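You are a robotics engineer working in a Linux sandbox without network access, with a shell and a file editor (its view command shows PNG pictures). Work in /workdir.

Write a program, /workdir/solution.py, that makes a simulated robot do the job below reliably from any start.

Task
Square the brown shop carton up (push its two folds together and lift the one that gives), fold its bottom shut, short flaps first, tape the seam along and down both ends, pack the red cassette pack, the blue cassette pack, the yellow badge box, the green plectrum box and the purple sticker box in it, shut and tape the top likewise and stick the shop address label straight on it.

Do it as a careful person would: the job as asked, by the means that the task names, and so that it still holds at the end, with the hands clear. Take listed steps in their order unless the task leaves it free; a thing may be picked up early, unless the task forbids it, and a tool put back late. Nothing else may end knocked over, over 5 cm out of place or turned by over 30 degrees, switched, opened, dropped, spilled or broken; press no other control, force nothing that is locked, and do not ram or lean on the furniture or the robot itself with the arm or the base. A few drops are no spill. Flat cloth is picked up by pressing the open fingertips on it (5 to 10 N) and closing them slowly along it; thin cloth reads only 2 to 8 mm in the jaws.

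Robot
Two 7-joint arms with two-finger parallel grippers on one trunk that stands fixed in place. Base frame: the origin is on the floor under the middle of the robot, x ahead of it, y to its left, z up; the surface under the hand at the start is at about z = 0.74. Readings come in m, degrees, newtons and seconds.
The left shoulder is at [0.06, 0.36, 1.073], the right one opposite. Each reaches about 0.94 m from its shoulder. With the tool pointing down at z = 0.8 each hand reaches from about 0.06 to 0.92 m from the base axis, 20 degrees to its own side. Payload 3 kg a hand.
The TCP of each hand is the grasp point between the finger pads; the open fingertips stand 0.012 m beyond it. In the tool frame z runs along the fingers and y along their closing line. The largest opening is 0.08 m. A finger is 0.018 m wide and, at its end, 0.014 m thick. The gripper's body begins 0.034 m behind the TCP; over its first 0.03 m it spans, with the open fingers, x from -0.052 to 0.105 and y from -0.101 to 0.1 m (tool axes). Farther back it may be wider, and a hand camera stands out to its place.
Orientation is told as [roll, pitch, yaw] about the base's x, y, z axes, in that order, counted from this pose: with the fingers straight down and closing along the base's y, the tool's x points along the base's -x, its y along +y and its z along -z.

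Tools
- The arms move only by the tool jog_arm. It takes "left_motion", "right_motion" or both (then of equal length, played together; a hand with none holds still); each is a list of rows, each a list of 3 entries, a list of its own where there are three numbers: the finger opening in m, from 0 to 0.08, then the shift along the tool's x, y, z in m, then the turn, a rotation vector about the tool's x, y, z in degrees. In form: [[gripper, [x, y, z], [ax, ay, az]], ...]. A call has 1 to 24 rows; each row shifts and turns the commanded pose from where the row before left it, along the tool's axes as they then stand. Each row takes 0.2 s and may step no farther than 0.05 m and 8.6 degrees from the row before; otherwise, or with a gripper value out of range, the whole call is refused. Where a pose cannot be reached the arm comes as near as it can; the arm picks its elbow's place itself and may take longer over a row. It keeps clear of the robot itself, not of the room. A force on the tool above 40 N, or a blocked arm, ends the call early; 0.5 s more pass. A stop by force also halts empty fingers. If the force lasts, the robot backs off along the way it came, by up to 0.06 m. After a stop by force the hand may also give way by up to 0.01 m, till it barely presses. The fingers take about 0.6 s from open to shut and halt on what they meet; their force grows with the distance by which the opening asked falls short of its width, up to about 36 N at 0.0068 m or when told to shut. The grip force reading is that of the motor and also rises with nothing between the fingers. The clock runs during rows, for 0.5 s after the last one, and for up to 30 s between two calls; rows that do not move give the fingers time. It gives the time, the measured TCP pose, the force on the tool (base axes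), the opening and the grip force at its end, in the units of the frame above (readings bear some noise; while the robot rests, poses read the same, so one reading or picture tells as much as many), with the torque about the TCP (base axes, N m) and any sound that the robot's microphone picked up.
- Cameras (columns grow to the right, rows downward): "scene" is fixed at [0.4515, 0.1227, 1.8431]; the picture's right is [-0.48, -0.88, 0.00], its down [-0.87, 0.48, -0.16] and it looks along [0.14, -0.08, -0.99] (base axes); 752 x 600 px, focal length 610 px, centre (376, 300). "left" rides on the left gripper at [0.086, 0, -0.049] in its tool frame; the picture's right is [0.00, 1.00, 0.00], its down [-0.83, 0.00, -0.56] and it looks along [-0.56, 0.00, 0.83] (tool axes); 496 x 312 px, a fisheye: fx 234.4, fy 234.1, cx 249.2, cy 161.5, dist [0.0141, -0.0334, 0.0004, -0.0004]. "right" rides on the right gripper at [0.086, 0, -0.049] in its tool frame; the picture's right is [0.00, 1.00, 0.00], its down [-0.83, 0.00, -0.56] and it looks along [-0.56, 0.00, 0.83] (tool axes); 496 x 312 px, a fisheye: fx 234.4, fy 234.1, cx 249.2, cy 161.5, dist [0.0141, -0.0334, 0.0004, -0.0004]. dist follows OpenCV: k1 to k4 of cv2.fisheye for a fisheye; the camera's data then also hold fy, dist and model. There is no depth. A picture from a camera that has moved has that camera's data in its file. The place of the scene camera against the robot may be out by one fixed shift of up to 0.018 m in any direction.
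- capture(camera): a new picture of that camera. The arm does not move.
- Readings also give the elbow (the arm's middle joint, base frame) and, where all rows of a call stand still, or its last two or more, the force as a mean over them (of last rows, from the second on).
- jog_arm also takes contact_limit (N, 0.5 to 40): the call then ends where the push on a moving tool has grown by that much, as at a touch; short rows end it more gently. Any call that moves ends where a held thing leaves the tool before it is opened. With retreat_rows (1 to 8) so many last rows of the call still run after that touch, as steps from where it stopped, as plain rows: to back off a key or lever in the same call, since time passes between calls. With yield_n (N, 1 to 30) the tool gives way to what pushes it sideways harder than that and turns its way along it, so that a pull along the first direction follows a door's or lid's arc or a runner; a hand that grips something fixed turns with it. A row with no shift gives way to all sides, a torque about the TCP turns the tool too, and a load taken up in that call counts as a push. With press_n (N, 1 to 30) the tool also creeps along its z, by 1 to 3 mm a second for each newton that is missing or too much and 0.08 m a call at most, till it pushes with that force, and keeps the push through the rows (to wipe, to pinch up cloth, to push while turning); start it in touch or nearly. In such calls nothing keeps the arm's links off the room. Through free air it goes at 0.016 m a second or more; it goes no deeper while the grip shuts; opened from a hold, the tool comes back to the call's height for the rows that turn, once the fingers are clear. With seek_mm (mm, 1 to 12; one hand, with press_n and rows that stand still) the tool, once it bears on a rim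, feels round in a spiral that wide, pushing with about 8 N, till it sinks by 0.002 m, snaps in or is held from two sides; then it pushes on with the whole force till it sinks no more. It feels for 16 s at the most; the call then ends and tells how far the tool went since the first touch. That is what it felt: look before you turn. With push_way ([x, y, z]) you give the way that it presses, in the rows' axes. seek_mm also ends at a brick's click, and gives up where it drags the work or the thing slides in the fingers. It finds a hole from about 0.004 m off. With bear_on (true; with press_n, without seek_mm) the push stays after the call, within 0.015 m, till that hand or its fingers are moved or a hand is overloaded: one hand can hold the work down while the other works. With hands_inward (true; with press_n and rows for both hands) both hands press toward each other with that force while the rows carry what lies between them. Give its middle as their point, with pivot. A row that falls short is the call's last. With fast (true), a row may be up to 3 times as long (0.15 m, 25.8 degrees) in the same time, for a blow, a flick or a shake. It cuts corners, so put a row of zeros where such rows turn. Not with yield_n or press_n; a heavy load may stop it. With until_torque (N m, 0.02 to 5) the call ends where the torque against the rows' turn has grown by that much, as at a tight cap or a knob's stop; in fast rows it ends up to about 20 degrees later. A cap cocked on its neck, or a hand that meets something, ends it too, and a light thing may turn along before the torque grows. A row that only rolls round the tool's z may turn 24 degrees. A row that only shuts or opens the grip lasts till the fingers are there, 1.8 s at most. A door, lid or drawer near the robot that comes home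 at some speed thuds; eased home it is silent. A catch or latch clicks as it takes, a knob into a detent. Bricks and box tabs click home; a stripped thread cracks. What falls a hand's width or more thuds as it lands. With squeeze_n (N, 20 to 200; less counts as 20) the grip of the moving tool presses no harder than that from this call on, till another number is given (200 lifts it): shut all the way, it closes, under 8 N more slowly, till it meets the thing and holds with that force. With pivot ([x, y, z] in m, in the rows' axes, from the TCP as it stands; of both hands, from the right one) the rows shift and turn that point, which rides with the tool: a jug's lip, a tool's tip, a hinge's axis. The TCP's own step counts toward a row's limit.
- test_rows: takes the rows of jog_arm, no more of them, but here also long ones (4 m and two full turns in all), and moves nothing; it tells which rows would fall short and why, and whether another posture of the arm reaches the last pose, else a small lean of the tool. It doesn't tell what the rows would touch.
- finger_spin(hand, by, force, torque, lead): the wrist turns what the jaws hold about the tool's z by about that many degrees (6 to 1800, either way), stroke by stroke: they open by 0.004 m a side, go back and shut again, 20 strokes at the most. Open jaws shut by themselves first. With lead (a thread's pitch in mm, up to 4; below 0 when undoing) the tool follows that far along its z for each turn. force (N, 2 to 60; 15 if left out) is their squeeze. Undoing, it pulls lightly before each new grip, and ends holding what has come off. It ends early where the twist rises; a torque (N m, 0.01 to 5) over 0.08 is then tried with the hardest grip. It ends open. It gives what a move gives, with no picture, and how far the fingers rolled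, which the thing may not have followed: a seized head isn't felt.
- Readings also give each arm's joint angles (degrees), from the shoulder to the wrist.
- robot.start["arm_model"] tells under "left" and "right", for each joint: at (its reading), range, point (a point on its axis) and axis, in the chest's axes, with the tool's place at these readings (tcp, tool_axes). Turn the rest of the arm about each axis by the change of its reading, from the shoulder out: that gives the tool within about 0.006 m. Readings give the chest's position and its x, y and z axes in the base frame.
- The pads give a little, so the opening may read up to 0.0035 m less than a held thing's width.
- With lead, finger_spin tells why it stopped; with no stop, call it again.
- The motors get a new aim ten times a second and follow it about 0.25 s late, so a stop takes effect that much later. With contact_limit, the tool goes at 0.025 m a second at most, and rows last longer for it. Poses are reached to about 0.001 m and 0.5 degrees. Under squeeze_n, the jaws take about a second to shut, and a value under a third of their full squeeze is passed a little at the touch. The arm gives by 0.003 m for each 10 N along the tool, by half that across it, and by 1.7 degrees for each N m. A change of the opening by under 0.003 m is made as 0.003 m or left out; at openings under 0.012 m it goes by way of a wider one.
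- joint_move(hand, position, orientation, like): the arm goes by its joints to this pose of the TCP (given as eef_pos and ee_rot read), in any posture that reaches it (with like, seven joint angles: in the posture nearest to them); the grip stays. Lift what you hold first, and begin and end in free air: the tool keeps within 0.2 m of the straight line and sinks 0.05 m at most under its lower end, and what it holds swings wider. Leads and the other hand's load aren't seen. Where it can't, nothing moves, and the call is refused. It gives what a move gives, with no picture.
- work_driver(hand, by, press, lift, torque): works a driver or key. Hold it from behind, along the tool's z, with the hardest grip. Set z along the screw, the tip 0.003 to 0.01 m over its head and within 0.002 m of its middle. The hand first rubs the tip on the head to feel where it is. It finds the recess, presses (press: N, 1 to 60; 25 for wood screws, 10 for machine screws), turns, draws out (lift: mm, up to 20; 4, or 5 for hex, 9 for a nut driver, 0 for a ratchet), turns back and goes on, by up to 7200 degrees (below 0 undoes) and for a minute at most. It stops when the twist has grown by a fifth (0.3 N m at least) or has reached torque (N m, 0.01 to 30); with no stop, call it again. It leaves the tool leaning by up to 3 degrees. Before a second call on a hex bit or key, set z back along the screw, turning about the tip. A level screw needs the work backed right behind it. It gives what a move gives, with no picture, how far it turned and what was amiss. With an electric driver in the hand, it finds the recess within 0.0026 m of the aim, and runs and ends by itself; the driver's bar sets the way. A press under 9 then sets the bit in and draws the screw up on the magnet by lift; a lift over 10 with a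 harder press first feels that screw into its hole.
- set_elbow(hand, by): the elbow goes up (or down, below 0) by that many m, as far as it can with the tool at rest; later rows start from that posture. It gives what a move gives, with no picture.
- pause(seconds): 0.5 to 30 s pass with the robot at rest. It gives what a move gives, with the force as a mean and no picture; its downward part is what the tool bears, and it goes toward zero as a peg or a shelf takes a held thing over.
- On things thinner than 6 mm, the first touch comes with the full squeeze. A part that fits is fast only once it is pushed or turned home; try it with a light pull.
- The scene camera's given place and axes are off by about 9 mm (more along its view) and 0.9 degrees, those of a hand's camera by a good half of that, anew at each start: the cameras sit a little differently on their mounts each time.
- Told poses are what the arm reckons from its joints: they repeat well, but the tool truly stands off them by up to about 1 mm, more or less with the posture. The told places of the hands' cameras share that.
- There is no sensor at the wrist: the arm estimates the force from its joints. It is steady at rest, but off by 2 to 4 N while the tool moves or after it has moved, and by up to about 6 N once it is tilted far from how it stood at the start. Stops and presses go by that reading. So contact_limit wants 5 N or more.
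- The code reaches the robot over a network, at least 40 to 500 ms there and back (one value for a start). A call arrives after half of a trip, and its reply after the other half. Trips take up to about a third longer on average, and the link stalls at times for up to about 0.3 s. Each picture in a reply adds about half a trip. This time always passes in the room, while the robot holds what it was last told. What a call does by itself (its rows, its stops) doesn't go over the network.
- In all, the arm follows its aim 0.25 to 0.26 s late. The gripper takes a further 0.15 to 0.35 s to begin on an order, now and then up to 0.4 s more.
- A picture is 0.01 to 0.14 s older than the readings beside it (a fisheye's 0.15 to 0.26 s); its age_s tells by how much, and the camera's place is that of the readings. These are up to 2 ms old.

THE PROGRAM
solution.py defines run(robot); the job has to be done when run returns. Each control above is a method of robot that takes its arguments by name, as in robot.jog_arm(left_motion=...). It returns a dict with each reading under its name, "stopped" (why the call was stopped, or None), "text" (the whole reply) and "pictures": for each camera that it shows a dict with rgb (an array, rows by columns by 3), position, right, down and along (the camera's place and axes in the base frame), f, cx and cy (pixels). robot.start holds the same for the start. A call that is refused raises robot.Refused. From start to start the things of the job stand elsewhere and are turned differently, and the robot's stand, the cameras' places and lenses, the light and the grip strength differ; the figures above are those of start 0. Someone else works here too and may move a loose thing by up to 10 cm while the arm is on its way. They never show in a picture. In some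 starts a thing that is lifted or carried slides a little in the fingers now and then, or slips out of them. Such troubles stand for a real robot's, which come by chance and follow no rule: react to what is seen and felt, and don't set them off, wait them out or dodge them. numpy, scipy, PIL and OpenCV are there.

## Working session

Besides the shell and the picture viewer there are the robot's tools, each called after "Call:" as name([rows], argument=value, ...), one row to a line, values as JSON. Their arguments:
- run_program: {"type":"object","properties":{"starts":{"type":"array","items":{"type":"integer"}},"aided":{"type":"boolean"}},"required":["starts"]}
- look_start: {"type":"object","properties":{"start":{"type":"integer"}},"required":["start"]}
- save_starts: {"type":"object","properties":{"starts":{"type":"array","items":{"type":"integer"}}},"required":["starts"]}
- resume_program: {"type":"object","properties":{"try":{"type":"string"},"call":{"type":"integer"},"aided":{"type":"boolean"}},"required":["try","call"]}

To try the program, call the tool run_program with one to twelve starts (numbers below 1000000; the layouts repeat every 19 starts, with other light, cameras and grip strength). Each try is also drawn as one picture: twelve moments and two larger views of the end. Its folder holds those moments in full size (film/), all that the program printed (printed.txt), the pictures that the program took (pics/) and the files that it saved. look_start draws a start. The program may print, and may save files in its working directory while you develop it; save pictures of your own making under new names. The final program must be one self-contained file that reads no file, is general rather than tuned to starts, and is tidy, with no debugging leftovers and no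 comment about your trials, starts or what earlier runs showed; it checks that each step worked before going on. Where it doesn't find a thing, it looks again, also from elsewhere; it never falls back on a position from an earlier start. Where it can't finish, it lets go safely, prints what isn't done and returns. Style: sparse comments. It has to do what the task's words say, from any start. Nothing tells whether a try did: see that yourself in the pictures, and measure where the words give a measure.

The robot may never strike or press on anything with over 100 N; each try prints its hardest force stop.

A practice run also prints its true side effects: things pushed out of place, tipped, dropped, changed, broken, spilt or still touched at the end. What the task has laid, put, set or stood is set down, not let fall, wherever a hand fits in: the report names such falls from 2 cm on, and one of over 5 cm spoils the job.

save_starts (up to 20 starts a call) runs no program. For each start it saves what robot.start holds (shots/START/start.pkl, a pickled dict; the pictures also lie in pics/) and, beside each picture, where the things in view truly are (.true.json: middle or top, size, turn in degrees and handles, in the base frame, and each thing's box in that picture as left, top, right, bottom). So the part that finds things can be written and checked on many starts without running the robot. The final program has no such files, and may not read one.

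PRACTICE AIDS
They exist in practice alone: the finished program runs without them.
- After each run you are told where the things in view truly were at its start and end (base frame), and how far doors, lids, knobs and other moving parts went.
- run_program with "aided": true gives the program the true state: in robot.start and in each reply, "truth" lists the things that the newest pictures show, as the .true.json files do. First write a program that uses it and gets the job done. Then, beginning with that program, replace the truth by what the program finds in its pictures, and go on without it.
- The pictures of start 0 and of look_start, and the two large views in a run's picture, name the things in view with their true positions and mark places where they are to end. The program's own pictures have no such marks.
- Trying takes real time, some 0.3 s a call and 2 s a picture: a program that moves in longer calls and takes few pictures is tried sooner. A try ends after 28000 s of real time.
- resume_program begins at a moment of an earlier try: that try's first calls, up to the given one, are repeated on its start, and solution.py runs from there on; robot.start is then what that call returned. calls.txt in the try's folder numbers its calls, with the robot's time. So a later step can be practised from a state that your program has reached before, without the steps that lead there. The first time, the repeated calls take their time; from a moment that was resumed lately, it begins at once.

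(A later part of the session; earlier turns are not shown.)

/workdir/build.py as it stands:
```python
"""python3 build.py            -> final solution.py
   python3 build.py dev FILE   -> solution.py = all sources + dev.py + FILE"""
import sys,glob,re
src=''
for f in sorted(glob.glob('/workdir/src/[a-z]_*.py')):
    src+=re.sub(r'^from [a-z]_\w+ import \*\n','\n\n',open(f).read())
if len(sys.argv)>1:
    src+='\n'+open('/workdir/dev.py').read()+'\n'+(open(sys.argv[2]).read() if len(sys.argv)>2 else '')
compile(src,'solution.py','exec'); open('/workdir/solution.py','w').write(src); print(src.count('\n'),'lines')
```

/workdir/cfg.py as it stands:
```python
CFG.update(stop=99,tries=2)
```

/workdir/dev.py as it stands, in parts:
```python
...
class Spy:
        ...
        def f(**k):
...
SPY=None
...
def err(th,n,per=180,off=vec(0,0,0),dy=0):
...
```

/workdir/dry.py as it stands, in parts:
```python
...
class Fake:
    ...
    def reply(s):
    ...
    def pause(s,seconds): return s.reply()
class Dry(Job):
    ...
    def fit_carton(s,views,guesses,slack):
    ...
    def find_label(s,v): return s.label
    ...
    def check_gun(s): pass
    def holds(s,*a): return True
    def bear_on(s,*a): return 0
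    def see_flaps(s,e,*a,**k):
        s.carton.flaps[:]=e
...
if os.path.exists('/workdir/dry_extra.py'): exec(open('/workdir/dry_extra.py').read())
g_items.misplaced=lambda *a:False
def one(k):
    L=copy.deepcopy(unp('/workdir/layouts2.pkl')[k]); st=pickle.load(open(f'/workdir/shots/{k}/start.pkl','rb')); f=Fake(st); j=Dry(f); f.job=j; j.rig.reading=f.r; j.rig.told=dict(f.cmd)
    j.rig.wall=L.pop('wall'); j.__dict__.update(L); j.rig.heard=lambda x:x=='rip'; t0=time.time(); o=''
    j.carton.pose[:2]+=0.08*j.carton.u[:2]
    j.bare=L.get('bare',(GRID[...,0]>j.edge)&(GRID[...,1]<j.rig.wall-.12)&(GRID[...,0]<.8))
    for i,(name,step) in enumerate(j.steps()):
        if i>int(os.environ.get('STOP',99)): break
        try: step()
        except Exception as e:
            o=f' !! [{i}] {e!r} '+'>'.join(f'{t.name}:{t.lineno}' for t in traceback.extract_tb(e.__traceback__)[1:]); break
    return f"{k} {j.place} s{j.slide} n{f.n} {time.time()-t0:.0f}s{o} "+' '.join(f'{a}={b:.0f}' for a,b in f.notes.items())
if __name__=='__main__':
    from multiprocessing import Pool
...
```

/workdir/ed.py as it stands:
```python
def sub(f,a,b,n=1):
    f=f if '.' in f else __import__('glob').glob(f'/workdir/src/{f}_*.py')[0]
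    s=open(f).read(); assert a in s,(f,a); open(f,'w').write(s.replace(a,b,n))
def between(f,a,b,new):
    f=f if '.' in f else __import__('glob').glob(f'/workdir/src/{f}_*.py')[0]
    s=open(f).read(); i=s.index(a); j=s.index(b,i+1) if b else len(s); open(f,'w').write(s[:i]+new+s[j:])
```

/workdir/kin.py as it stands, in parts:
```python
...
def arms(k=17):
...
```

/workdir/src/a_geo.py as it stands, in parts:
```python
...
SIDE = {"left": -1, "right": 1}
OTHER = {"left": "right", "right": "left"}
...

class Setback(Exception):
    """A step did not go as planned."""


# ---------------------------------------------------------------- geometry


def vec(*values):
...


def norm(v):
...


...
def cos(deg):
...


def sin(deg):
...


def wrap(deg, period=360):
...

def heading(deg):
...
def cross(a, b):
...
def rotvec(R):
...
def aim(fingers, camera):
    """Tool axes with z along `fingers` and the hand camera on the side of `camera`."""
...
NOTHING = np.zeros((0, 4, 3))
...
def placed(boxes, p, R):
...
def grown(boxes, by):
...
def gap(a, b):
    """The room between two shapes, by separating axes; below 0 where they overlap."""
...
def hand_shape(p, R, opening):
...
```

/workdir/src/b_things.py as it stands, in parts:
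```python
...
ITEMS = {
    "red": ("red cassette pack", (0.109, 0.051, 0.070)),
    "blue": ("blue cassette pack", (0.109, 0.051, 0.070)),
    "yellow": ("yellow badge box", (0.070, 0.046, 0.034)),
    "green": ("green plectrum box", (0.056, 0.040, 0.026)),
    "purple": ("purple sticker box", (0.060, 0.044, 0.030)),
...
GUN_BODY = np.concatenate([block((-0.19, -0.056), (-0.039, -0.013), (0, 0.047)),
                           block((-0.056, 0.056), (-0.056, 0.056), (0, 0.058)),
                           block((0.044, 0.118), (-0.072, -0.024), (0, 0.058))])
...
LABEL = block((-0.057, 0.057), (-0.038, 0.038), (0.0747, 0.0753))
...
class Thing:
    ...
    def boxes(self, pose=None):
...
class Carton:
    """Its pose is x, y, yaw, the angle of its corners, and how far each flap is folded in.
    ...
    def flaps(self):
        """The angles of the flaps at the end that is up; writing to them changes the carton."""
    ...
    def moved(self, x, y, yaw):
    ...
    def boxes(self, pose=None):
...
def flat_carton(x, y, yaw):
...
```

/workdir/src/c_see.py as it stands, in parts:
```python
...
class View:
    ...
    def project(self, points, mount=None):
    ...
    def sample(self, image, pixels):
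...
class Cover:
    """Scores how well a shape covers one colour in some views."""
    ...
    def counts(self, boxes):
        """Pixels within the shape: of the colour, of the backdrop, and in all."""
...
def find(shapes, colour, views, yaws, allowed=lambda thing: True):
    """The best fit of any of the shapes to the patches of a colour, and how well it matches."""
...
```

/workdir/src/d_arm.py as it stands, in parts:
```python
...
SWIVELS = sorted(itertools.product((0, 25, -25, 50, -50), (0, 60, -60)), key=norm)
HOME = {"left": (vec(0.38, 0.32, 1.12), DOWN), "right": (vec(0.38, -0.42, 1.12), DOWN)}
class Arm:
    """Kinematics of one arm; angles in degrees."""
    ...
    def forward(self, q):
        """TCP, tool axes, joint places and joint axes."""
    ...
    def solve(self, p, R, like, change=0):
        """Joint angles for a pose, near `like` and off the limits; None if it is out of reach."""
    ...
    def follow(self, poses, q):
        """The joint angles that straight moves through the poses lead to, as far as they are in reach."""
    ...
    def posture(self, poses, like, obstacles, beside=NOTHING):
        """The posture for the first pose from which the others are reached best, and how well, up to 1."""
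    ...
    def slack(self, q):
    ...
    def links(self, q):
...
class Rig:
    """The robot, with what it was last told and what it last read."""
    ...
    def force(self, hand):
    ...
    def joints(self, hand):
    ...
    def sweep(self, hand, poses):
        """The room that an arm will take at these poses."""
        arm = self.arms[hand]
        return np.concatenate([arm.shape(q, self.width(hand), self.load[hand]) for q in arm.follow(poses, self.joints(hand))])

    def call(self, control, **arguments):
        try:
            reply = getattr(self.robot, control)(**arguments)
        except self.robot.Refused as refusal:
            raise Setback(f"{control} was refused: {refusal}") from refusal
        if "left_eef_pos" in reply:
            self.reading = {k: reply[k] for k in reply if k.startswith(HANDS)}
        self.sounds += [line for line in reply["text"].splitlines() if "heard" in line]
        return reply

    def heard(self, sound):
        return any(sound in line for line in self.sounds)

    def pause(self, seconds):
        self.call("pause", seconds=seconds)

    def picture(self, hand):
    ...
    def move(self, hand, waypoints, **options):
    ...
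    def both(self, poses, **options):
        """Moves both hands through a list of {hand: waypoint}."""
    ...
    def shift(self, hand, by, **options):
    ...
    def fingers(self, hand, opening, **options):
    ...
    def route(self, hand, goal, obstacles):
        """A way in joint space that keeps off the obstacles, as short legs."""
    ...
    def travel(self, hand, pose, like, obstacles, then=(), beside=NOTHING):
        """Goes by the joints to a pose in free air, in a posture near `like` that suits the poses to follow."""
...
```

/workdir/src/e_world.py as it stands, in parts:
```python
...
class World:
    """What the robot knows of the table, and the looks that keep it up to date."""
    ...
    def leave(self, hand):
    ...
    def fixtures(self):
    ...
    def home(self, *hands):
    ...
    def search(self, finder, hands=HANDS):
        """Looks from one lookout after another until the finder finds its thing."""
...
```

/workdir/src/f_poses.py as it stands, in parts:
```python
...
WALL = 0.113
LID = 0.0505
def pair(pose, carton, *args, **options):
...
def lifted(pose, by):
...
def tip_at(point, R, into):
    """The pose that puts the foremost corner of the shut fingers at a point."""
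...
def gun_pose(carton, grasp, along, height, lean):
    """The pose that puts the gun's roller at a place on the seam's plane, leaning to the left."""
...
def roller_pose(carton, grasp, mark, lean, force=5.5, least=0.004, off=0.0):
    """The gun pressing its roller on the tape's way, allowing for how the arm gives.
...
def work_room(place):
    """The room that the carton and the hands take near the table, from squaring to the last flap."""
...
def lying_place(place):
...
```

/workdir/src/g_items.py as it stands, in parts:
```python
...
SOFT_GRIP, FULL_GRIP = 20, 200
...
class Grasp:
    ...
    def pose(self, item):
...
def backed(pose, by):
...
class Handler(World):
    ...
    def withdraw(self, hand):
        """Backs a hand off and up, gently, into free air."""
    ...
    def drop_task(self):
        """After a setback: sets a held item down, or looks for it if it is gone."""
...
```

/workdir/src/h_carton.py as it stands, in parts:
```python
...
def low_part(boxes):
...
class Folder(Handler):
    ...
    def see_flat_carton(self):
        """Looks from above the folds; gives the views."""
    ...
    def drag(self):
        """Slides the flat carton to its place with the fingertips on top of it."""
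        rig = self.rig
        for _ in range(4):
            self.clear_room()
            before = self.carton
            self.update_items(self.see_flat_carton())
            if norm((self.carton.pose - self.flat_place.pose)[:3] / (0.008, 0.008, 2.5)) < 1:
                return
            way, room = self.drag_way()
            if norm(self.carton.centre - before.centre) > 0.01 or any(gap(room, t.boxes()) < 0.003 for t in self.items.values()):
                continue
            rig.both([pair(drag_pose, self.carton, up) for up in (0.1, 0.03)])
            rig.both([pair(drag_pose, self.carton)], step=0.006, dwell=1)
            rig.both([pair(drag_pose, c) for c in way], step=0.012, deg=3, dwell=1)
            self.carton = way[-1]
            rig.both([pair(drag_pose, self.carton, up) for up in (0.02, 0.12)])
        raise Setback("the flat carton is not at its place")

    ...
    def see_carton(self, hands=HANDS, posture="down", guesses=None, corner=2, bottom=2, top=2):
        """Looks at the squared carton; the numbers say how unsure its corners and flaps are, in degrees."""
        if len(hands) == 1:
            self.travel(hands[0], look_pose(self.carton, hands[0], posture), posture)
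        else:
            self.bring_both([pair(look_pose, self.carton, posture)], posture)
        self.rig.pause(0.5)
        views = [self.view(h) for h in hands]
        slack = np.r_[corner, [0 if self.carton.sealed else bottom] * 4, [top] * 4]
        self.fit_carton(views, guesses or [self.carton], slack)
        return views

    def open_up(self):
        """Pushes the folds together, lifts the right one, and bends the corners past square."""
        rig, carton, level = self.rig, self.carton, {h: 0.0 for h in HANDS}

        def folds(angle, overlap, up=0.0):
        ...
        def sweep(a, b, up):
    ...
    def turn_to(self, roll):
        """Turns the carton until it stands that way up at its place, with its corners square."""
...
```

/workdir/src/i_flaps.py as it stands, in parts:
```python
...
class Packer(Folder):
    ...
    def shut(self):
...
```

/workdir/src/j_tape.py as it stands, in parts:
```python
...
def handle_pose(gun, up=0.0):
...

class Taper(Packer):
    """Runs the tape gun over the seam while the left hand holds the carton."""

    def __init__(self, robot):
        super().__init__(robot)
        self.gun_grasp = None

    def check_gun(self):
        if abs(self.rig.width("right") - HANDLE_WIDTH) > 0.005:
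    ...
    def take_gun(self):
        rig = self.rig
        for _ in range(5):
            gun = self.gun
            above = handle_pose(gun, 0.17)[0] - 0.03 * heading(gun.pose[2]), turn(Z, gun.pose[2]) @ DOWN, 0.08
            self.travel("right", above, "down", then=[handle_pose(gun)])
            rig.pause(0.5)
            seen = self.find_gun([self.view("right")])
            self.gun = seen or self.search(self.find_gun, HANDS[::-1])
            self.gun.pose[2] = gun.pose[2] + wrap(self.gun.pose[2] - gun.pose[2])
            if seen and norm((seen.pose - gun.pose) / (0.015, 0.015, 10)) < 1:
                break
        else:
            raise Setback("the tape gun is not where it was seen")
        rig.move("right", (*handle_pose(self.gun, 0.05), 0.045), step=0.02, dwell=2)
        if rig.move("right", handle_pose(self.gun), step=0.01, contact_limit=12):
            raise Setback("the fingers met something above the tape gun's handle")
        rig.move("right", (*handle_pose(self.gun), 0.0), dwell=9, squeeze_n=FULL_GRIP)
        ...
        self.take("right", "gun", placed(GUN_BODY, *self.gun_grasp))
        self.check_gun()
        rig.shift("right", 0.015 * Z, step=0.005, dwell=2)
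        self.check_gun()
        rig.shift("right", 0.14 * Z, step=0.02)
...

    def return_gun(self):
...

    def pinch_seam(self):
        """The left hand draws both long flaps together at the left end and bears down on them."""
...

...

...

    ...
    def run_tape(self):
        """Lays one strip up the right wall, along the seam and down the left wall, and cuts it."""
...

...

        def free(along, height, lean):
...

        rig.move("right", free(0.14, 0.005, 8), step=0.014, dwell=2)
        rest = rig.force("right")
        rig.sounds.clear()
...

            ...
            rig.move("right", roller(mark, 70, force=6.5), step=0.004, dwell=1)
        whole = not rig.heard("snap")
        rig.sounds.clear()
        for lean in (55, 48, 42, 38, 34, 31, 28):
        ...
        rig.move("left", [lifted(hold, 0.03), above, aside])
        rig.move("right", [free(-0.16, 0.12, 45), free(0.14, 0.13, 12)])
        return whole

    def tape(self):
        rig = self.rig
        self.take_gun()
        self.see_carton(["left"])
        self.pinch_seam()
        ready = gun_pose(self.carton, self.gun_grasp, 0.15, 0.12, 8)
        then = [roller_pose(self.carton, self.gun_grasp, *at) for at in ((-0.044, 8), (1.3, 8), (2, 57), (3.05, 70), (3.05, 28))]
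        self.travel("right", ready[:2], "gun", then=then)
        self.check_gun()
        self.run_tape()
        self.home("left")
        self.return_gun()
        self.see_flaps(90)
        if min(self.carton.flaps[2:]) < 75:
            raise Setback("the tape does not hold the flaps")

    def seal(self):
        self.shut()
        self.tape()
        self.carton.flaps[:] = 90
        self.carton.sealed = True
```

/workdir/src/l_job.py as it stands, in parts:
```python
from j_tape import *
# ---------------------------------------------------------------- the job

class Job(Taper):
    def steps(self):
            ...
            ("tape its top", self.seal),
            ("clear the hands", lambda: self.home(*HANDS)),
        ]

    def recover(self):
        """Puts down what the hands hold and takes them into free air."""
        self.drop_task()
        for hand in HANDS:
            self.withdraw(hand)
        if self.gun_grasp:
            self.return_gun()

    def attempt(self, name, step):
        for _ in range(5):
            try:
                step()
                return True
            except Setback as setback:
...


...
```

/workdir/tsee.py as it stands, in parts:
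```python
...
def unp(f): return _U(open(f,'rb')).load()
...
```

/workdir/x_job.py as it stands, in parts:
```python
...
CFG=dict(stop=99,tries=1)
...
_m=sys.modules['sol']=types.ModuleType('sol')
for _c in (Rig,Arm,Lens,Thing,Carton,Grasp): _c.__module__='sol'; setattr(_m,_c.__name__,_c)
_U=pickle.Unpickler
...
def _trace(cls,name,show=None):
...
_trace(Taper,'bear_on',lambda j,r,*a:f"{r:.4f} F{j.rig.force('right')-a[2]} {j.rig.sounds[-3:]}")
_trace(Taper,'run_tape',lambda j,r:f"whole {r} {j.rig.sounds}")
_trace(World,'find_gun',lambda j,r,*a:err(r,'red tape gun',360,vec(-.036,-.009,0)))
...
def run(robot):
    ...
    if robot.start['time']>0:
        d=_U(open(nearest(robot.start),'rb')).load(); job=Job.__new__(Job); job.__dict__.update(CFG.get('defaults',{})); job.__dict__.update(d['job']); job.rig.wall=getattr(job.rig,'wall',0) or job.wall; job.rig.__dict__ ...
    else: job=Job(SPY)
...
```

```bash
cd /workdir; cat > src/k_label.py <<'E'
from j_tape import *
# ---------------------------------------------------------------- labelling

# The TCP's way back from and above the place of the label's free end, as the hanging label is laid down.
LAYING = ((0.061, 0.095), (0.061, 0.086), (0.07, 0.072), (0.082, 0.055), (0.092, 0.04), (0.098, 0.027))


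@dataclass
class LabelGrasp:
    """Which hand takes the label, on which side its camera is, and the arm's posture."""
    hand: str
    side: int
    joints: np.ndarray = None

    def axes(self, ahead, dip):
        return aim(cos(dip) * ahead - sin(dip) * Z, self.side * cross(Z, ahead))

    def taking(self, label):
        """Poses before the label, around its edge, and with it lifted off the feeder."""
        ahead = heading(label.pose[2])
        R = self.axes(ahead, 38)
        at = backed((label.foot + 0.075 * Z - 0.041 * ahead, R), 0.012)
        return [backed(at, 0.09), at, (at[0] + 0.18 * Z - 0.05 * ahead, R)]

    def laying(self, carton, back, up):
        ahead = -SIDE[self.hand] * carton.u
        return label_place(carton) + (0.057 - back) * ahead + up * Z, self.axes(ahead, 45)

    def pressing(self, carton, along, up):
        """The other hand's shut fingers over the label."""
        ahead = -SIDE[self.hand] * carton.u
        return tip_at(label_place(carton) + along * ahead + up * Z, aim(-Z - 0.7 * ahead, ahead), -Z)


def label_place(carton):
    return carton.centre + LID * Z + 0.038 * carton.v


def push_pose(carton, off, up=0.0):
    """The left hand's open fingers against the left wall of the shut carton."""
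    return carton.centre - (WALL + 0.009 + off) * carton.u + (0.03 + up) * Z, aim(-Z, -carton.u), 0.07


def pushed(carton, by):
    return carton.moved(*(carton.centre + by * carton.u)[:2], carton.pose[2])


class Labeller(Taper):
    """Takes the label from its feeder and sticks it on the far top flap."""

    def __init__(self, robot):
        super().__init__(robot)
        self.label_grasp = None
        self.label_laid = False

    def label_grasps(self, carton):
        """Grasps with which one arm gets from the feeder to the carton in a straight move, and their ease."""
        obstacles = np.concatenate([self.obstacles("carton"), carton.boxes()])
        for hand, side in itertools.product(HANDS, (-1, 1)):
            arm, grasp = self.rig.arms[hand], LabelGrasp(hand, side)
            taking = grasp.taking(self.label)
            if min(gap(hand_shape(*pose, 0.03)[:4], obstacles[2:]) for pose in taking) < 0.008:
                continue
            way = taking + [grasp.laying(carton, *at) for at in ((0.061, 0.2), LAYING[0], LAYING[-1], (0.2, 0.15))]
            for like in np.random.default_rng(0).uniform(0.6 * arm.low, 0.6 * arm.high, (30, 7)) * (0.7, 1, 0.7, 1.3, 1.2, 1, 1.5):
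                q = arm.solve(*way[0], like)
                path = arm.follow(way[1:], q) if q is not None else []
                if len(path) == len(way):
                    ease = min(min(1, arm.slack(q) / 12, gap(arm.links(q), obstacles) / 0.05) for q in path)
                    yield ease, replace(grasp, joints=path[0])

    def plan_label(self):
        """How far the carton has to be pushed out of the hand's way, and the grasp."""
        options = []
        for by in (0.0, 0.04, 0.08, 0.12, 0.16, 0.2):
            carton = pushed(self.carton, by)
            if by and gap(carton.boxes(), self.obstacles("carton")[2:]) < 0.015:
                break
            options += [(ease - by, by, grasp) for ease, grasp in self.label_grasps(carton) if ease > 0.2]
            if any(worth > 0.9 - by for worth, _, _ in options):
                break
        if not options:
            raise Setback("no hand gets at the label")
        return max(options, key=lambda option: option[0])[1:]

    def push_carton(self, by):
        rig, carton = self.rig, self.carton
        after = pushed(carton, by)
        self.home("right")
        self.travel("left", push_pose(carton, 0.015, 0.12), "down", then=[push_pose(carton, 0.015), push_pose(after, 0)])
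        rig.move("left", push_pose(carton, 0.015), step=0.015)
        rig.move("left", push_pose(after, 0), step=0.006, dwell=1)
        self.carton = after
        rig.move("left", [push_pose(after, 0.015), push_pose(after, 0.03, 0.12)], step=0.015)
        self.see_carton()

    def face_label(self):
        """Brings a hand before the label and makes sure of where that is."""
        for sure in (False, True, True, True, True):
            by, grasp = self.plan_label()
            if by:
                self.push_carton(by + 0.005)
                continue
            way, label = grasp.taking(self.label), self.label
            self.home(OTHER[grasp.hand])
            self.travel(grasp.hand, (*way[0], 0.04), grasp.joints, then=way[1:])
            self.rig.pause(0.5)
            seen = self.find_label([self.view(grasp.hand)])
            self.label = seen or (label if sure else self.search(self.find_label))
            if (seen or sure) and norm(wrap(self.label.pose - label.pose) / (0.01, 0.01, 8)) < 1:
                return grasp
        raise Setback("the label is not where it was seen")

    def take_label(self):
        rig, grasp = self.rig, self.face_label()
        hand, (_, at, lift) = grasp.hand, grasp.taking(self.label)
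        rig.move(hand, (*backed(at, 0.04), 0.03), step=0.015, dwell=2)
        rig.move(hand, at, step=0.008, dwell=2)
        self.label_grasp = grasp
        rig.move(hand, (*lifted(at, 0.011), 0.0), step=0.002, dwell=4, squeeze_n=SOFT_GRIP)
        rig.move(hand, lifted(at, 0.06), step=0.004)
        rig.move(hand, [lifted(at, 0.1), lift], step=0.008, dwell=3)
        view, shape = self.view(hand), self.label.boxes()
        good, _, seen = Cover([view], shape, "white", 0.02).counts(shape)
        if good > 0.5 * seen:
            self.label_grasp = None
            raise Setback("the label has stayed on its feeder")

    def lay_label(self):
        """Lets the free end touch down, lays the label back from it and presses it on with the other hand."""
        rig, grasp = self.rig, self.label_grasp
        hand, helper = grasp.hand, OTHER[grasp.hand]
        self.see_carton([helper])
        carton = self.carton
        ahead = -SIDE[hand] * carton.u
        way = [grasp.laying(carton, *at) for at in LAYING]
        self.travel(helper, grasp.pressing(carton, 0.13, 0.1), "down", then=[grasp.pressing(carton, at, 0) for at in (0.035, -0.045)],
                    beside=rig.sweep(hand, [grasp.laying(carton, 0.061, 0.2), *way]))
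        rig.move(hand, grasp.laying(carton, 0.061, 0.2), step=0.015, deg=4, dwell=5)
        self.view(helper)
        rig.move(hand, way[0], step=0.012, dwell=3)
        rig.move(hand, way[1], step=0.004, dwell=2)
        rig.move(hand, way[2:], step=0.004, dwell=1)
        rig.move(helper, [grasp.pressing(carton, 0.06, 0.05), grasp.pressing(carton, 0.035, 0.008)], step=0.015)
        rig.move(helper, grasp.pressing(carton, 0.035, -0.002), step=0.003, dwell=2)
        p, R = way[-1]
        rig.fingers(hand, 0.008)
        self.label_grasp, self.label_laid = None, True
        rig.move(hand, [(p - 0.015 * ahead + 0.006 * Z, R), (p - 0.05 * ahead + 0.03 * Z, R)], step=0.004)
        rig.move(hand, (p - 0.12 * ahead + 0.13 * Z, R), step=0.02)
        for along in (0.01, -0.02, -0.045):
            rig.move(helper, [grasp.pressing(carton, at, 0.012) for at in (along + 0.025, along)], step=0.006)
            rig.move(helper, grasp.pressing(carton, along, -0.002), step=0.003, dwell=2)
        rig.move(helper, [grasp.pressing(carton, -0.045, 0.02), grasp.pressing(carton, 0.1, 0.12)], step=0.015)
        self.home(hand)

    def check_label(self):
        views, carton = self.see_carton(), self.carton
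        shape = placed(LABEL, (LID + 0.05 - 0.075) * Z, np.eye(3))
        label, match = find([shape], "white", views, [carton.pose[2] + turned for turned in (0, 30, 60, 90, 120, 150)],
                            lambda thing: norm((thing.foot - carton.centre)[:2]) < 0.1)
        if match < 0.4:
            raise Setback("the label is not seen on the carton")
        if abs(wrap(label.pose[2] - carton.pose[2], 180)) > 8:
            raise Setback("the label is askew")

    def stick_label(self):
        if not self.label_laid:
            if not self.label_grasp:
                self.take_label()
            self.lay_label()
        self.check_label()
E
python3 - <<'E'
from ed import *
sub('l','from j_tape','from k_label'); sub('l','class Job(Taper)','class Job(Labeller)')
sub('l','''            ("clear the hands"''','''            ("stick the label on", self.stick_label),
            ("clear the hands"''')
between('l','    def recover','    def attempt','''    def recover(self):
        """Puts down what the hands hold, takes them into free air and looks at the carton anew."""
        if self.label_grasp:
            return self.withdraw(OTHER[self.label_grasp.hand])
        self.drop_task()
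        for hand in HANDS:
            self.withdraw(hand)
        if self.gun_grasp:
            self.put_gun_away()
        if self.carton and self.carton.roll % 2 == 0:
            self.see_flaps(self.carton.flaps)

''')
# gun
sub('j','''        self.gun_grasp = None

    def check_gun''','''        self.gun_grasp = self.gun_home = None

    def check_gun''')
sub('j','''        self.check_gun()
        rig.shift("right", 0.015 * Z, step=0.005, dwell=2)''','''        self.check_gun()
        self.gun_home = self.gun_home or self.gun
        rig.shift("right", 0.015 * Z, step=0.005, dwell=2)''')
sub('j','''        rig = self.rig
        self.travel("right", handle_pose(self.gun, 0.155), "down", then=[handle_pose(self.gun)])
''','''        rig, self.gun = self.rig, self.gun_home
        self.travel("right", handle_pose(self.gun, 0.155), "down", then=[handle_pose(self.gun)])
        self.check_gun()
''')
sub('j','''    def pinch_seam(self):''','''    def put_gun_away(self):
        """After a setback: returns the gun, or looks for it if it has left the fingers."""
        try:
            self.check_gun()
        except Setback:
            self.gun_grasp = None
            self.leave("right")
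            self.rig.fingers("right", 0.06)
            self.gun = self.search(self.find_gun, HANDS[::-1])
            return
        self.home("left")
        self.return_gun()

    def pinch_seam(self):''')
sub('j','''        rig.move("right", free(0.14, 0.005, 8), step=0.014, dwell=2)
''','''        rig.move("right", [free(0.16, 0.08, 8), free(0.14, 0.005, 8)], step=0.014, dwell=2)
        self.check_gun()
''')
sub('j','''        whole = not rig.heard("snap")
''','')
sub('j','''free(0.14, 0.13, 12)])
        return whole
''','''free(0.14, 0.13, 12)])
''')
between('j','    def tape(self):',None,'''    def tape(self):
        self.take_gun()
        ready = gun_pose(self.carton, self.gun_grasp, 0.2, 0.12, 8)
        then = [roller_pose(self.carton, self.gun_grasp, *at) for at in ((-0.044, 8), (1.3, 8), (2, 57), (3.05, 70), (3.05, 28))]
        self.travel("right", ready[:2], "gun", then=then)
        self.check_gun()
        self.see_carton(["left"])
        self.pinch_seam()
        self.run_tape()
        self.home("left")
        self.return_gun()

    def taped(self, views):
        """Whether the views from both ends show tape along the seam and down the end walls."""
        carton = self.carton
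        spots = [(WALL, LID - 0.01), (WALL, LID - 0.03), *((along, LID) for along in np.arange(0, 0.11, 0.02))]
        return all(tape_contrast(view, carton.centre + SIDE[hand] * along * carton.u + height * Z, carton.v) > 0.07
                   for hand, view in zip(HANDS, views) for along, height in spots)

    def seal(self):
        if self.gun_home is None or min(self.carton.flaps[2:]) < 75 or not self.taped(self.see_flaps(90)):
            self.shut()
            self.tape()
            if not self.taped(self.see_flaps(90)):
                raise Setback("the strip of tape is not whole")
        self.carton.flaps[:] = 90
        self.carton.sealed = True
''')
sub('j','self.gun_home is None or min','min')
sub('j','''class Taper(''','''def tape_contrast(view, point, across):
    """How much more orange the carton is at a point than to both sides of it."""
    def orange(offsets):
        pixels = view.project(point + np.outer(offsets, across)[None])
        red, green = (view.sample(cv2.blur(view.rgb[..., i], (3, 3)), pixels).mean() for i in (0, 1))
        return 1 - green / (red + 1e-6)

    return orange((-0.012, 0, 0.012)) - orange((-0.05, -0.04, 0.04, 0.05))


class Taper(''')
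# broad re-look
sub('h','''        self.fit_carton(views, guesses or [self.carton], slack)
        return views
''','''        try:
            self.fit_carton(views, guesses or [self.carton], slack)
        except Setback:
            rolls = [replace(self.carton, roll=roll) for roll in range(4)] if self.carton.roll or len(self.items) == len(ITEMS) else []
            self.fit_carton(views, rolls or [self.carton], np.r_[15, 25 * (slack[1:] > 0)])
        return views
''')
sub('h','''            rig.both([pair(drag_pose, self.carton)], step=0.006, dwell=1)
            rig.both([pair(drag_pose, c) for c in way], step=0.012, deg=3, dwell=1)
''','''            rig.both([pair(drag_pose, self.carton, 0.008)], step=0.006, dwell=1)
            rest = [rig.force(h)[2] for h in HANDS]
            for up in (0.002, 0.0005, -0.001):
                rig.both([pair(drag_pose, self.carton, up)], step=0.002, dwell=2)
                if min(rig.force(h)[2] - before for h, before in zip(HANDS, rest)) > 7:
                    break
            rig.both([pair(drag_pose, c, up) for c in way], step=0.012, deg=3, dwell=1)
''')
# refusals
sub('a','''class Setback(Exception):
    """A step did not go as planned."""
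''','''class Setback(Exception):
    """A step did not go as planned."""


class Refusal(Setback):
    """The robot would not make a move."""
''')
sub('d','raise Setback(f"{control} was refused','raise Refusal(f"{control} was refused')
sub('d','''        arm = self.arms[hand]
        goal, ease = arm.posture([pose, *then], like, obstacles, beside)
        if ease < 0:
            raise Setback(f"out of the {hand} arm's reach")
        if len(pose) > 2 and pose[2] != self.opening[hand]:
            self.fingers(hand, pose[2])
        if np.abs(goal - self.joints(hand)).max() < 2:
            return self.move(hand, pose[:2])
        way = self.route(hand, goal, obstacles)
''','''        arm = self.arms[hand]
        for margin in (0, 0.03, 0.06):
            other = grown(self.shape(OTHER[hand]), margin) if margin else NOTHING
            goal, ease = arm.posture([pose, *then], like, obstacles, np.concatenate([beside, other]))
            if ease < 0:
                raise Setback(f"out of the {hand} arm's reach")
            if len(pose) > 2 and pose[2] != self.opening[hand]:
                self.fingers(hand, pose[2])
            if np.abs(goal - self.joints(hand)).max() < 2:
                return self.move(hand, pose[:2])
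            try:
                return self.swing(hand, self.route(hand, goal, np.concatenate([obstacles, other])), pose)
            except Refusal as refusal:
                reason = refusal
        raise reason

    def swing(self, hand, way, pose):
        arm = self.arms[hand]
''')
sub('x_job.py','''lambda j,r:f"whole {r} {j.rig.sounds}")''','''lambda j,r:f"{j.rig.sounds}")
_trace(Taper,'taped',lambda j,r,*a:r)
_trace(Labeller,'plan_label',lambda j,r:f"{r[0]} {r[1].hand} {r[1].side} {r[1].joints.round()}")
lt=lambda j,r,*a:str({k:v for k,v in SPY.T.get('shop address label',{}).items() if k in('centre','yaw','tilt','foot_top_z')})+('' if 'shop address label' in SPY.seen else '?')
for _n in('take_label','lay_label','check_label'): _trace(Labeller,_n,lt)
_trace(World,'find_label',lambda j,r,*a:err(r,'shop address label',180,dy=90))''')
sub('x_job.py','Carton,Grasp)','Carton,Grasp,LabelGrasp)')
sub('x_job.py',"job.__dict__.update(CFG.get('defaults',{}));","job.__dict__.update(dict(gun_home=None,label_grasp=None,label_laid=False,**CFG.get('defaults',{})));")
sub('dry.py',"    def holds(s,*a): return True","    def holds(s,*a): return True\n    def taped(s,*a): return s.carton.flaps[2]>80\n    def check_label(s): s.see_carton()")
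sub('dry.py',"g_items.misplaced=","import k_label\nclass _C:\n    def __init__(s,*a): pass\n    def counts(s,*a): return 0,0,1\nk_label.Cover=_C\ng_items.misplaced=")
E
python3 build.py dev x_job.py; time W=520 python3 dry.py
```

```text
2491 lines
0 [  0.455   0.02  -90.   ] s0.143 n400 16s !! [13] Setback("out of the left arm's reach") fold_end:85>shut:79>raise_flaps:117>bend_flaps:95>bring_both:55>travel:43>travel:279 wall@tape>run_tape=5 wall@run_tape>T=5 arms@tape>run_tape=-40
1 [  0.485  -0.06  -90.   ] s0.143 n554 16s arms@drag=-1 arms@tape>run_tape=4 arms@spread_flaps>bend_flaps=-3
2 [  0.53  -0.06 -90.  ] s0.143 n519 16s arms@tape>run_tape=-8 arms@spread_flaps>bend_flaps=3
3 [  0.44  -0.02 -90.  ] s0.0 n484 20s !! [15] Setback('no free way for the right arm') stick_label:170>take_label:115>face_label:106>travel:43>travel:285>route:269 arms@square>open_up=0 wall@tape>run_tape=4 wall@run_tape>T=4 wall@travel>swing=11 arms@tape>run_tape=-4 arms@spread_flaps>bend_flaps=1
4 [  0.47  -0.08 -90.  ] s0.143 n560 23s arms@tape>run_tape=2 arms@spread_flaps>bend_flaps=-6
5 [  0.455  -0.08  -90.   ] s0.0 n99 7s !! [2] Setback('the right hand fell short') square:199>open_up:168>bend_corners:193>shift:232>move:224>go:201 
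6 [  0.455  -0.08  -90.   ] s0.143 n584 22s arms@tape>run_tape=-4 arms@spread_flaps>bend_flaps=-7 arms@travel>swing=-91 arms@lay_label>T=-37 arms@stick_label>lay_label=-72
7 [  0.44  -0.14 -90.  ] s0.07 n371 18s !! [11] Setback('the left hand fell short') <lambda>:16>pack:133>pick:111>reach_for:97>move:224>go:201 arms@tape>run_tape=2 arms@spread_flaps>bend_flaps=-7
8 [  0.53  -0.06 -90.  ] s0.143 n520 21s !! [15] Setback('no free way for the left arm') stick_label:171>lay_label:137>travel:43>travel:285>route:269 arms@tape>run_tape=-8 arms@spread_flaps>bend_flaps=3 arms@travel>swing=-83 arms@lay_label>T=-83
9 [  0.47  -0.06 -90.  ] s0.07 n583 22s arms@drag=-13 arms@spread_flaps>bend_flaps=-3 arms@tape>run_tape=5 arms@travel>swing=-85 arms@lay_label>T=-45 arms@stick_label>lay_label=-109
10 [  0.44  -0.08 -90.  ] s0.143 n189 9s !! [5] Setback('the right hand fell short') seal:184>tape:170>run_tape:147>move:224>go:201 slackr6@tape>run_tape=-48 arms@tape>run_tape=-32
11 [  0.53  -0.08 -90.  ] s0.07 n591 19s arms@tape>run_tape=-10 arms@spread_flaps>bend_flaps=-1 arms@travel>swing=-30 arms@stick_label>lay_label=-5
12 [  0.455  -0.06  -90.   ] s0.0 n584 25s arms@spread_flaps>bend_flaps=-4 arms@tape>run_tape=-7
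13 [  0.53  -0.06 -90.  ] s0.143 n33 4s !! [1] Setback('there is no free place on the table') <lambda>:9>drag:105>clear_room:88>park:174>parking_spot:159 
14 [  0.44   0.02 -97.  ] s0.143 n182 6s !! [5] Setback('the right hand fell short') seal:184>tape:163>take_gun:49>move:224>go:201 slackr4@turn_to>flip=2 slackr4@travel>swing=2 slackr4@shut>fold_flaps=2 slackr7@shut>fold_flaps=3 slackr7@bring_both>T=3
15 [  0.44  -0.12 -90.  ] s0.143 n14 1s !! [1] Setback("out of the left arm's reach") <lambda>:9>drag:105>clear_room:88>park:174>set_down:164>carry:132>travel:43>travel:279 
16 [  0.47  -0.04 -90.  ] s0.143 n565 22s arms@spread_flaps>bend_flaps=-2
17 [  0.47  -0.08 -90.  ] s0.143 n471 20s !! [15] Setback('the right hand fell short') stick_label:171>lay_label:139>move:224>go:201 arms@tape>run_tape=2 arms@spread_flaps>bend_flaps=-6 arms@stick_label>take_label=-51 arms@travel>swing=-82 arms@lay_label>T=-80 arms@stick_label>lay_label=-97
18 [  0.53  -0.1  -90.  ] s0.07 n185 6s !! [5] Setback("out of the left arm's reach") seal:184>tape:170>run_tape:141>travel:43>travel:279 arms@drag=3
real	2m29.808s
user	4m39.096s
sys	0m0.600s
```

```bash
cd /workdir; python3 - <<'E'
from ed import *
between('k','        self.see_carton([helper])','        rig.move(hand, way[0]','''        over = grasp.laying(self.carton, 0.061, 0.19)
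        rig.move(hand, over, step=0.015, deg=4)
        self.travel(helper, grasp.pressing(self.carton, 0.14, 0.12), "down",
                    then=[grasp.pressing(self.carton, along, 0) for along in (0.035, -0.045)],
                    beside=rig.sweep(hand, [grasp.laying(self.carton, *LAYING[-1])]))
        rig.pause(0.5)
        self.fit_carton([self.view(helper)], [self.carton], np.zeros(9))
        carton = self.carton
        ahead = -SIDE[hand] * carton.u
        way = [grasp.laying(carton, *at) for at in LAYING]
''')
sub('k','((0.061, 0.2), LAYING[0]','((0.061, 0.19), LAYING[0]')
sub('dry.py',"def one(k):",'''_post=Arm.posture
def post(s,poses,like,obstacles,beside=NOTHING):
    r=_post(s,poses,like,obstacles,beside)
    if r[1]<0 and any(f.name=='travel' for f in traceback.extract_stack()) and os.environ.get('D'):
        print('  posture fails',s.hand,[p[0].round(2) for p in poses],poses[0][1][:,2].round(2),poses[0][1][:,0].round(2))
        for e,w in SWIVELS[:9]:
            q=s.solve(*poses[0][:2],like,vec(e,0,-e,0,w,0,-w))
            if q is None: print('   ',e,w,None); continue
            path=s.follow(poses[1:],q); print('   ',e,w,q.round(),len(path),[f"{s.slack(x):.0f}j{np.argmin(np.minimum(x-s.low,s.high-x))+1}/{gap(s.links(x),obstacles)*1e3:.0f}" for x in path])
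    return r
Arm.posture=post
_as=Rig.astray
def as2(s,h):
    r=_as(s,h)
    if r and os.environ.get('D'): print('  short',h,s.pose(h)[0].round(3),s.told[h][0].round(3),round(norm(rotvec(s.pose(h)[1].T@s.told[h][1]))),s.joints(h).round())
    return r
Rig.astray=as2
def one(k):''')
E
for k in "0 5" "7 10" "14 15" "18 3"; do for j in $k; do D=1 W=260 python3 dry.py $j > /tmp/d$j.txt & done; wait; for j in $k; do cut -c1-230 /tmp/d$j.txt; done; done
```

```text
0 [  0.455   0.02  -90.   ] s0.143 n400 15s !! [13] Setback("out of the left arm's reach") fold_end:85>shut:79>raise_flaps:117>bend_flaps:95>bring_both:55>travel:43>travel:279 wall@tape>run_tape=5 wall@run_tape>T=5 arms@tape>run_t
  short right [ 0.426 -0.237  0.954] [ 0.425 -0.257  0.973] 0 [129.  -2. -93. 140. -40.  78. -31.]
5 [  0.455  -0.08  -90.   ] s0.0 n99 7s !! [2] Setback('the right hand fell short') square:199>open_up:168>bend_corners:193>shift:232>move:224>go:201 
7 [  0.44  -0.14 -90.  ] s0.07 n371 17s !! [11] Setback('the left hand fell short') <lambda>:16>pack:133>pick:111>reach_for:97>move:224>go:201 arms@tape>run_tape=2 arms@spread_flaps>bend_flaps=-7
  short right [0.435 0.189 1.026] [0.437 0.2   1.001] 3 [ -93. -104.   45.   36. -125.  -80.    9.]
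10 [  0.44  -0.08 -90.  ] s0.143 n189 9s !! [5] Setback('the right hand fell short') seal:184>tape:170>run_tape:147>move:224>go:201 slackr6@tape>run_tape=-48 arms@tape>run_tape=-32
14 [  0.44   0.02 -97.  ] s0.143 n182 6s !! [5] Setback('the right hand fell short') seal:184>tape:163>take_gun:49>move:224>go:201 slackr4@turn_to>flip=2 slackr4@travel>swing=2 slackr4@shut>fold_flaps=2 slackr7@shut>fold_flaps=3 s
  posture fails left [array([0.31, 0.29, 0.88]), array([0.31, 0.29, 0.8 ])] [-0.16  0.   -0.99] [-0.99  0.    0.16]
    0 0 None
    25 0 None
    -25 0 None
    50 0 None
    -50 0 [-25. -33.  51. 173.  40.  46. -13.] 1 ['1j4/127']
    0 60 None
    0 -60 None
    25 60 None
    25 -60 None
15 [  0.44  -0.12 -90.  ] s0.143 n14 1s !! [1] Setback("out of the left arm's reach") <lambda>:9>drag:105>clear_room:88>park:174>set_down:164>carry:132>travel:43>travel:279 
  posture fails left [array([0.63, 0.26, 1.23]), array([ 0.56, -0.16,  1.21]), array([ 0.53, -0.16,  0.92])] [-0. -0. -1.] [-0.  1.  0.]
    0 0 [  1.   3.   9.  91.  -1.  85. -80.] 3 ['50j4/97', '-16j4/132', '-77j4/120']
    25 0 [ 26.   4. -17.  91.   1.  85. -81.] 3 ['50j4/103', '-16j4/136', '-77j4/114']
    -25 0 [-23.   4.  34.  91.  -2.  85. -78.] 3 ['50j4/87', '-17j4/134', '-77j4/131']
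    50 0 [ 51.   5. -44.  91.   3.  85. -82.] 3 ['50j4/111', '-16j4/146', '-77j4/119']
    -50 0 [-46.   6.  60.  91.  -6.  86. -76.] 3 ['50j4/70', '-18j4/137', '-76j4/137']
    0 60 [ -3.   4.  14.  91.  -1.  85. -79.] 3 ['50j4/96', '-16j4/132', '-77j4/123']
    0 -60 [ 10.   3.   0.  91.  -0.  85. -80.] 3 ['50j4/99', '-16j4/133', '-77j4/118']
    25 60 [ 21.   4. -12.  91.   1.  85. -81.] 3 ['50j4/102', '-16j4/134', '-77j4/116']
    25 -60 [ 34.   4. -25.  91.   2.  85. -81.] 3 ['50j4/105', '-16j4/138', '-77j4/116']
18 [  0.53  -0.1  -90.  ] s0.07 n185 7s !! [5] Setback("out of the left arm's reach") seal:184>tape:170>run_tape:141>travel:43>travel:279 arms@drag=3
3 [  0.44  -0.02 -90.  ] s0.0 n484 19s !! [15] Setback('no free way for the right arm') stick_label:172>take_label:115>face_label:106>travel:43>travel:285>route:269 arms@square>open_up=0 wall@tape>run_tape=4 wall@run_tape>T=4 wall
```

```bash
cd /workdir; cat > pmap.py <<'E'
from dry import *
def cell(a):
    x,y,yaw,wall=a; k=4
    L=copy.deepcopy(unp('/workdir/layouts2.pkl')[k]); st=pickle.load(open(f'/workdir/shots/{k}/start.pkl','rb')); f=Fake(st); j=Dry(f); f.job=j; j.rig.reading=f.r; j.rig.told=dict(f.cmd)
    L.pop('wall'); j.rig.wall=wall; j.__dict__.update(L); j.rig.heard=lambda x:x=='rip'; j.items={}; j.label.pose[:]=(1.0,.2,0); j.gun.pose[:]=(.62,-.52,10); j.edge=.2; j.place=vec(x,y,yaw); o=[]
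    def attempt(nm,fn):
        try: j.home(*HANDS); fn()
        except Setback as e:
            tb=[t for t in traceback.extract_tb(e.__traceback__) if 'd_arm' not in t.filename and 'e_world' not in t.filename][-1]
            o.append(f"{nm}:{tb.name}:{tb.lineno}:{'L' if 'left' in str(e) else 'R'}{'reach' if 'reach' in str(e) else 'short' if 'short' in str(e) else 'wall' if 'wall' in str(e) else 'way'}")
            j.gun_grasp=None; j.leave('right')
            for h in HANDS: f.q[h]=f.A[h].solve(*HOME[h],'down'); f.cmd[h]=f.A[h].forward(f.q[h])[:2]
            j.rig.reading=f.reply(); j.rig.told=dict(f.cmd)
    def C(roll,sealed,b,t): j.carton=Carton(np.r_[lying_place(j.place) if roll%2 else j.place,90,b,t],roll,sealed)
    P=os.environ.get('P','sq up fold tape right spread top tape2').split()
    if 'sq' in P:
        for slide in(.143,.07,0):
            j.slide=slide; j.carton=j.flat_place=flat_carton(*lying_place(j.place)-np.r_[(slide-.08)*heading(yaw)[:2],0]); attempt(f'sq{slide}',lambda:(j.see_flat_carton(),j.open_up()))
    if 'up' in P: C(1,False,[0]*4,[0]*4); attempt('up',lambda:j.turn_to(2))
    if 'fold' in P: C(2,False,[0]*4,[0]*4); attempt('fold',j.fold_end)
    if 'tape' in P: C(2,False,[89,89,42,42],[0]*4); attempt('tape',j.tape)
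    if 'right' in P: C(2,True,[90]*4,[0]*4); attempt('right',lambda:j.turn_to(0))
    if 'spread' in P: C(0,True,[90]*4,[0]*4); attempt('spread',j.spread_flaps)
    if 'top' in P: C(0,True,[90]*4,[-66,-66,-57,-57]); attempt('top',j.fold_end)
    if 'tape2' in P: C(0,True,[90]*4,[89,89,42,42]); attempt('tape2',j.tape)
    n={}
    for k,v in f.notes.items():
        w=k.split('@')[0]
        if (w.startswith('slack') and v<1) or (w=='arms' and v<-15) or (w=='wall' and v<3) or w=='gunleft': n[w+'@'+k.split('@')[1].replace('>T','').split('>')[-1]]=v
    return f"{x} {y} {yaw}: "+' '.join(o)+' | '+' '.join(f'{a}={b:.0f}' for a,b in n.items())
if __name__=='__main__':
    from multiprocessing import Pool
    for r in Pool(2).imap(cell,eval(sys.argv[1])): print(r[:300],flush=True)
E
time python3 pmap.py "[(x,y,-90,.56) for x in(.44,.47,.5,.53) for y in(-.14,-.1,-.06,-.02,.02)]"
```

```text
0.44 -0.14 -90:  | slackr4@run_tape=1
0.44 -0.1 -90:  | arms@run_tape=-15
0.44 -0.06 -90:  | 
0.44 -0.02 -90:  | wall@open_up=-3
0.44 0.02 -90: top:bend_flaps:95:Lreach | arms@run_tape=-42
0.47 -0.14 -90: sq0:open_up:159:Lreach tape:run_tape:141:Lreach | arms@bend_flaps=-16
0.47 -0.1 -90:  | 
0.47 -0.06 -90:  | 
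0.47 -0.02 -90:  | 
0.47 0.02 -90: top:bend_flaps:95:Lreach | 
0.5 -0.14 -90: tape:run_tape:141:Lreach | 
0.5 -0.1 -90:  | 
0.5 -0.06 -90:  | 
0.5 -0.02 -90:  | 
0.5 0.02 -90:  | arms@run_tape=-40
0.53 -0.14 -90: tape:run_tape:141:Lreach tape2:run_tape:141:Lreach | 
0.53 -0.1 -90: tape:run_tape:141:Lreach | 
0.53 -0.06 -90:  | 
0.53 -0.02 -90:  | 
0.53 0.02 -90:  | arms@run_tape=-43
real	1m22.405s
user	2m34.839s
sys	0m0.606s
```

```bash
cd /workdir; cat > cmap.py <<'E'
from tsee import *
L=unp('layouts2.pkl'); room=low_part(work_room(vec(0,0,-90)))
for k in (0,3,5,7,10,14,18,9,11,12):
    l=L[k]; w=World.__new__(World); w.__dict__.update(l); w.rig=type('R',(),{'wall':l['wall']}); w.carried=None
    fe=w.fixtures()[2:]; gun=replace(l['gun'],shape=GUN_BODY).boxes(); print(k,'edge',round(l['edge'],2),'wall',round(l['wall'],2))
    for x in (.44,.47,.5,.53):
        if x>l['edge']+.1: print('  ',x,*['%4.0f/%-4.0f'%tuple(min(99,gap(placed(room,vec(x,y,0),np.eye(3)),o)*1e3) for o in(fe,gun)) for y in(-.14,-.1,-.06,-.02,.02)])
E
python3 cmap.py
```

```text
0 edge 0.31 wall 0.68
   0.44   99/-8     99/-1     99/3      99/14     99/41  
   0.47   99/-17    97/-17    78/-7     75/5      75/26  
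   0.5   99/-22    94/-22    67/-12    45/3      45/26  
   0.53   83/-22    86/-22    51/-14    33/-2     15/24  
3 edge 0.32 wall 0.66
   0.44   40/41     29/71     21/91     28/99     14/99  
   0.47   27/38      5/45     -1/79      1/99     -1/99  
   0.5   13/24    -11/34    -17/66    -15/79    -20/99  
   0.53   -1/8     -22/22    -32/50    -30/69    -30/99  
5 edge 0.32 wall 0.57
   0.44   76/85     58/99     58/99     45/99     30/99  
   0.47   49/75     32/99     28/99     28/99     13/99  
   0.5   43/66     16/85      3/99      3/99      3/99  
   0.53   36/57     -3/78     -8/99     -8/99     -8/99  
7 edge 0.22 wall 0.54
   0.44   22/30      3/57     -8/76     -8/89     -8/99  
   0.47   -2/26      1/50    -17/73    -17/85     -8/99  
   0.5  -24/26    -21/44    -23/69    -23/84    -23/99  
   0.53  -39/19    -36/40    -43/66    -41/82    -41/99  
10 edge 0.32 wall 0.62
   0.44   37/51     37/75     26/99     13/99      9/99  
   0.47    7/33      7/64      7/95      7/99      7/99  
   0.5   -0/26     -4/53     -4/84     -4/99     -4/99  
   0.53   -8/17     -8/42     -8/73     -8/91     -8/99  
14 edge 0.27 wall 0.62
   0.44   90/-20    61/-21    41/-21    25/-17    22/-2  
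   0.47   60/-22    59/-22    23/-22     3/-19     1/-5  
   0.5   31/-22    30/-22    21/-22    -8/-21    -8/-7  
   0.53    7/-27     4/-27     5/-27    -8/-22    -8/-8  
18 edge 0.42 wall 0.56
   0.53   48/99     53/99     16/99     -3/99     -4/99  
9 edge 0.33 wall 0.56
   0.44   66/95     66/99     55/99     35/99     26/99  
   0.47   36/88     36/89     36/99     21/99      9/99  
   0.5   26/59      6/84      6/99      6/99      6/99  
   0.53    4/50     -4/83     -4/99     -4/99     -4/99  
11 edge 0.42 wall 0.56
   0.53   99/78     92/92     84/99     65/99     45/99  
12 edge 0.28 wall 0.56
   0.44   81/24     57/44     57/77     57/99     34/99  
   0.47   59/21     42/41     27/69     27/85     19/99  
   0.5   59/18     21/38      3/62      3/77      3/92  
   0.53   38/14     18/35     -8/54     -8/76     -8/88  
```

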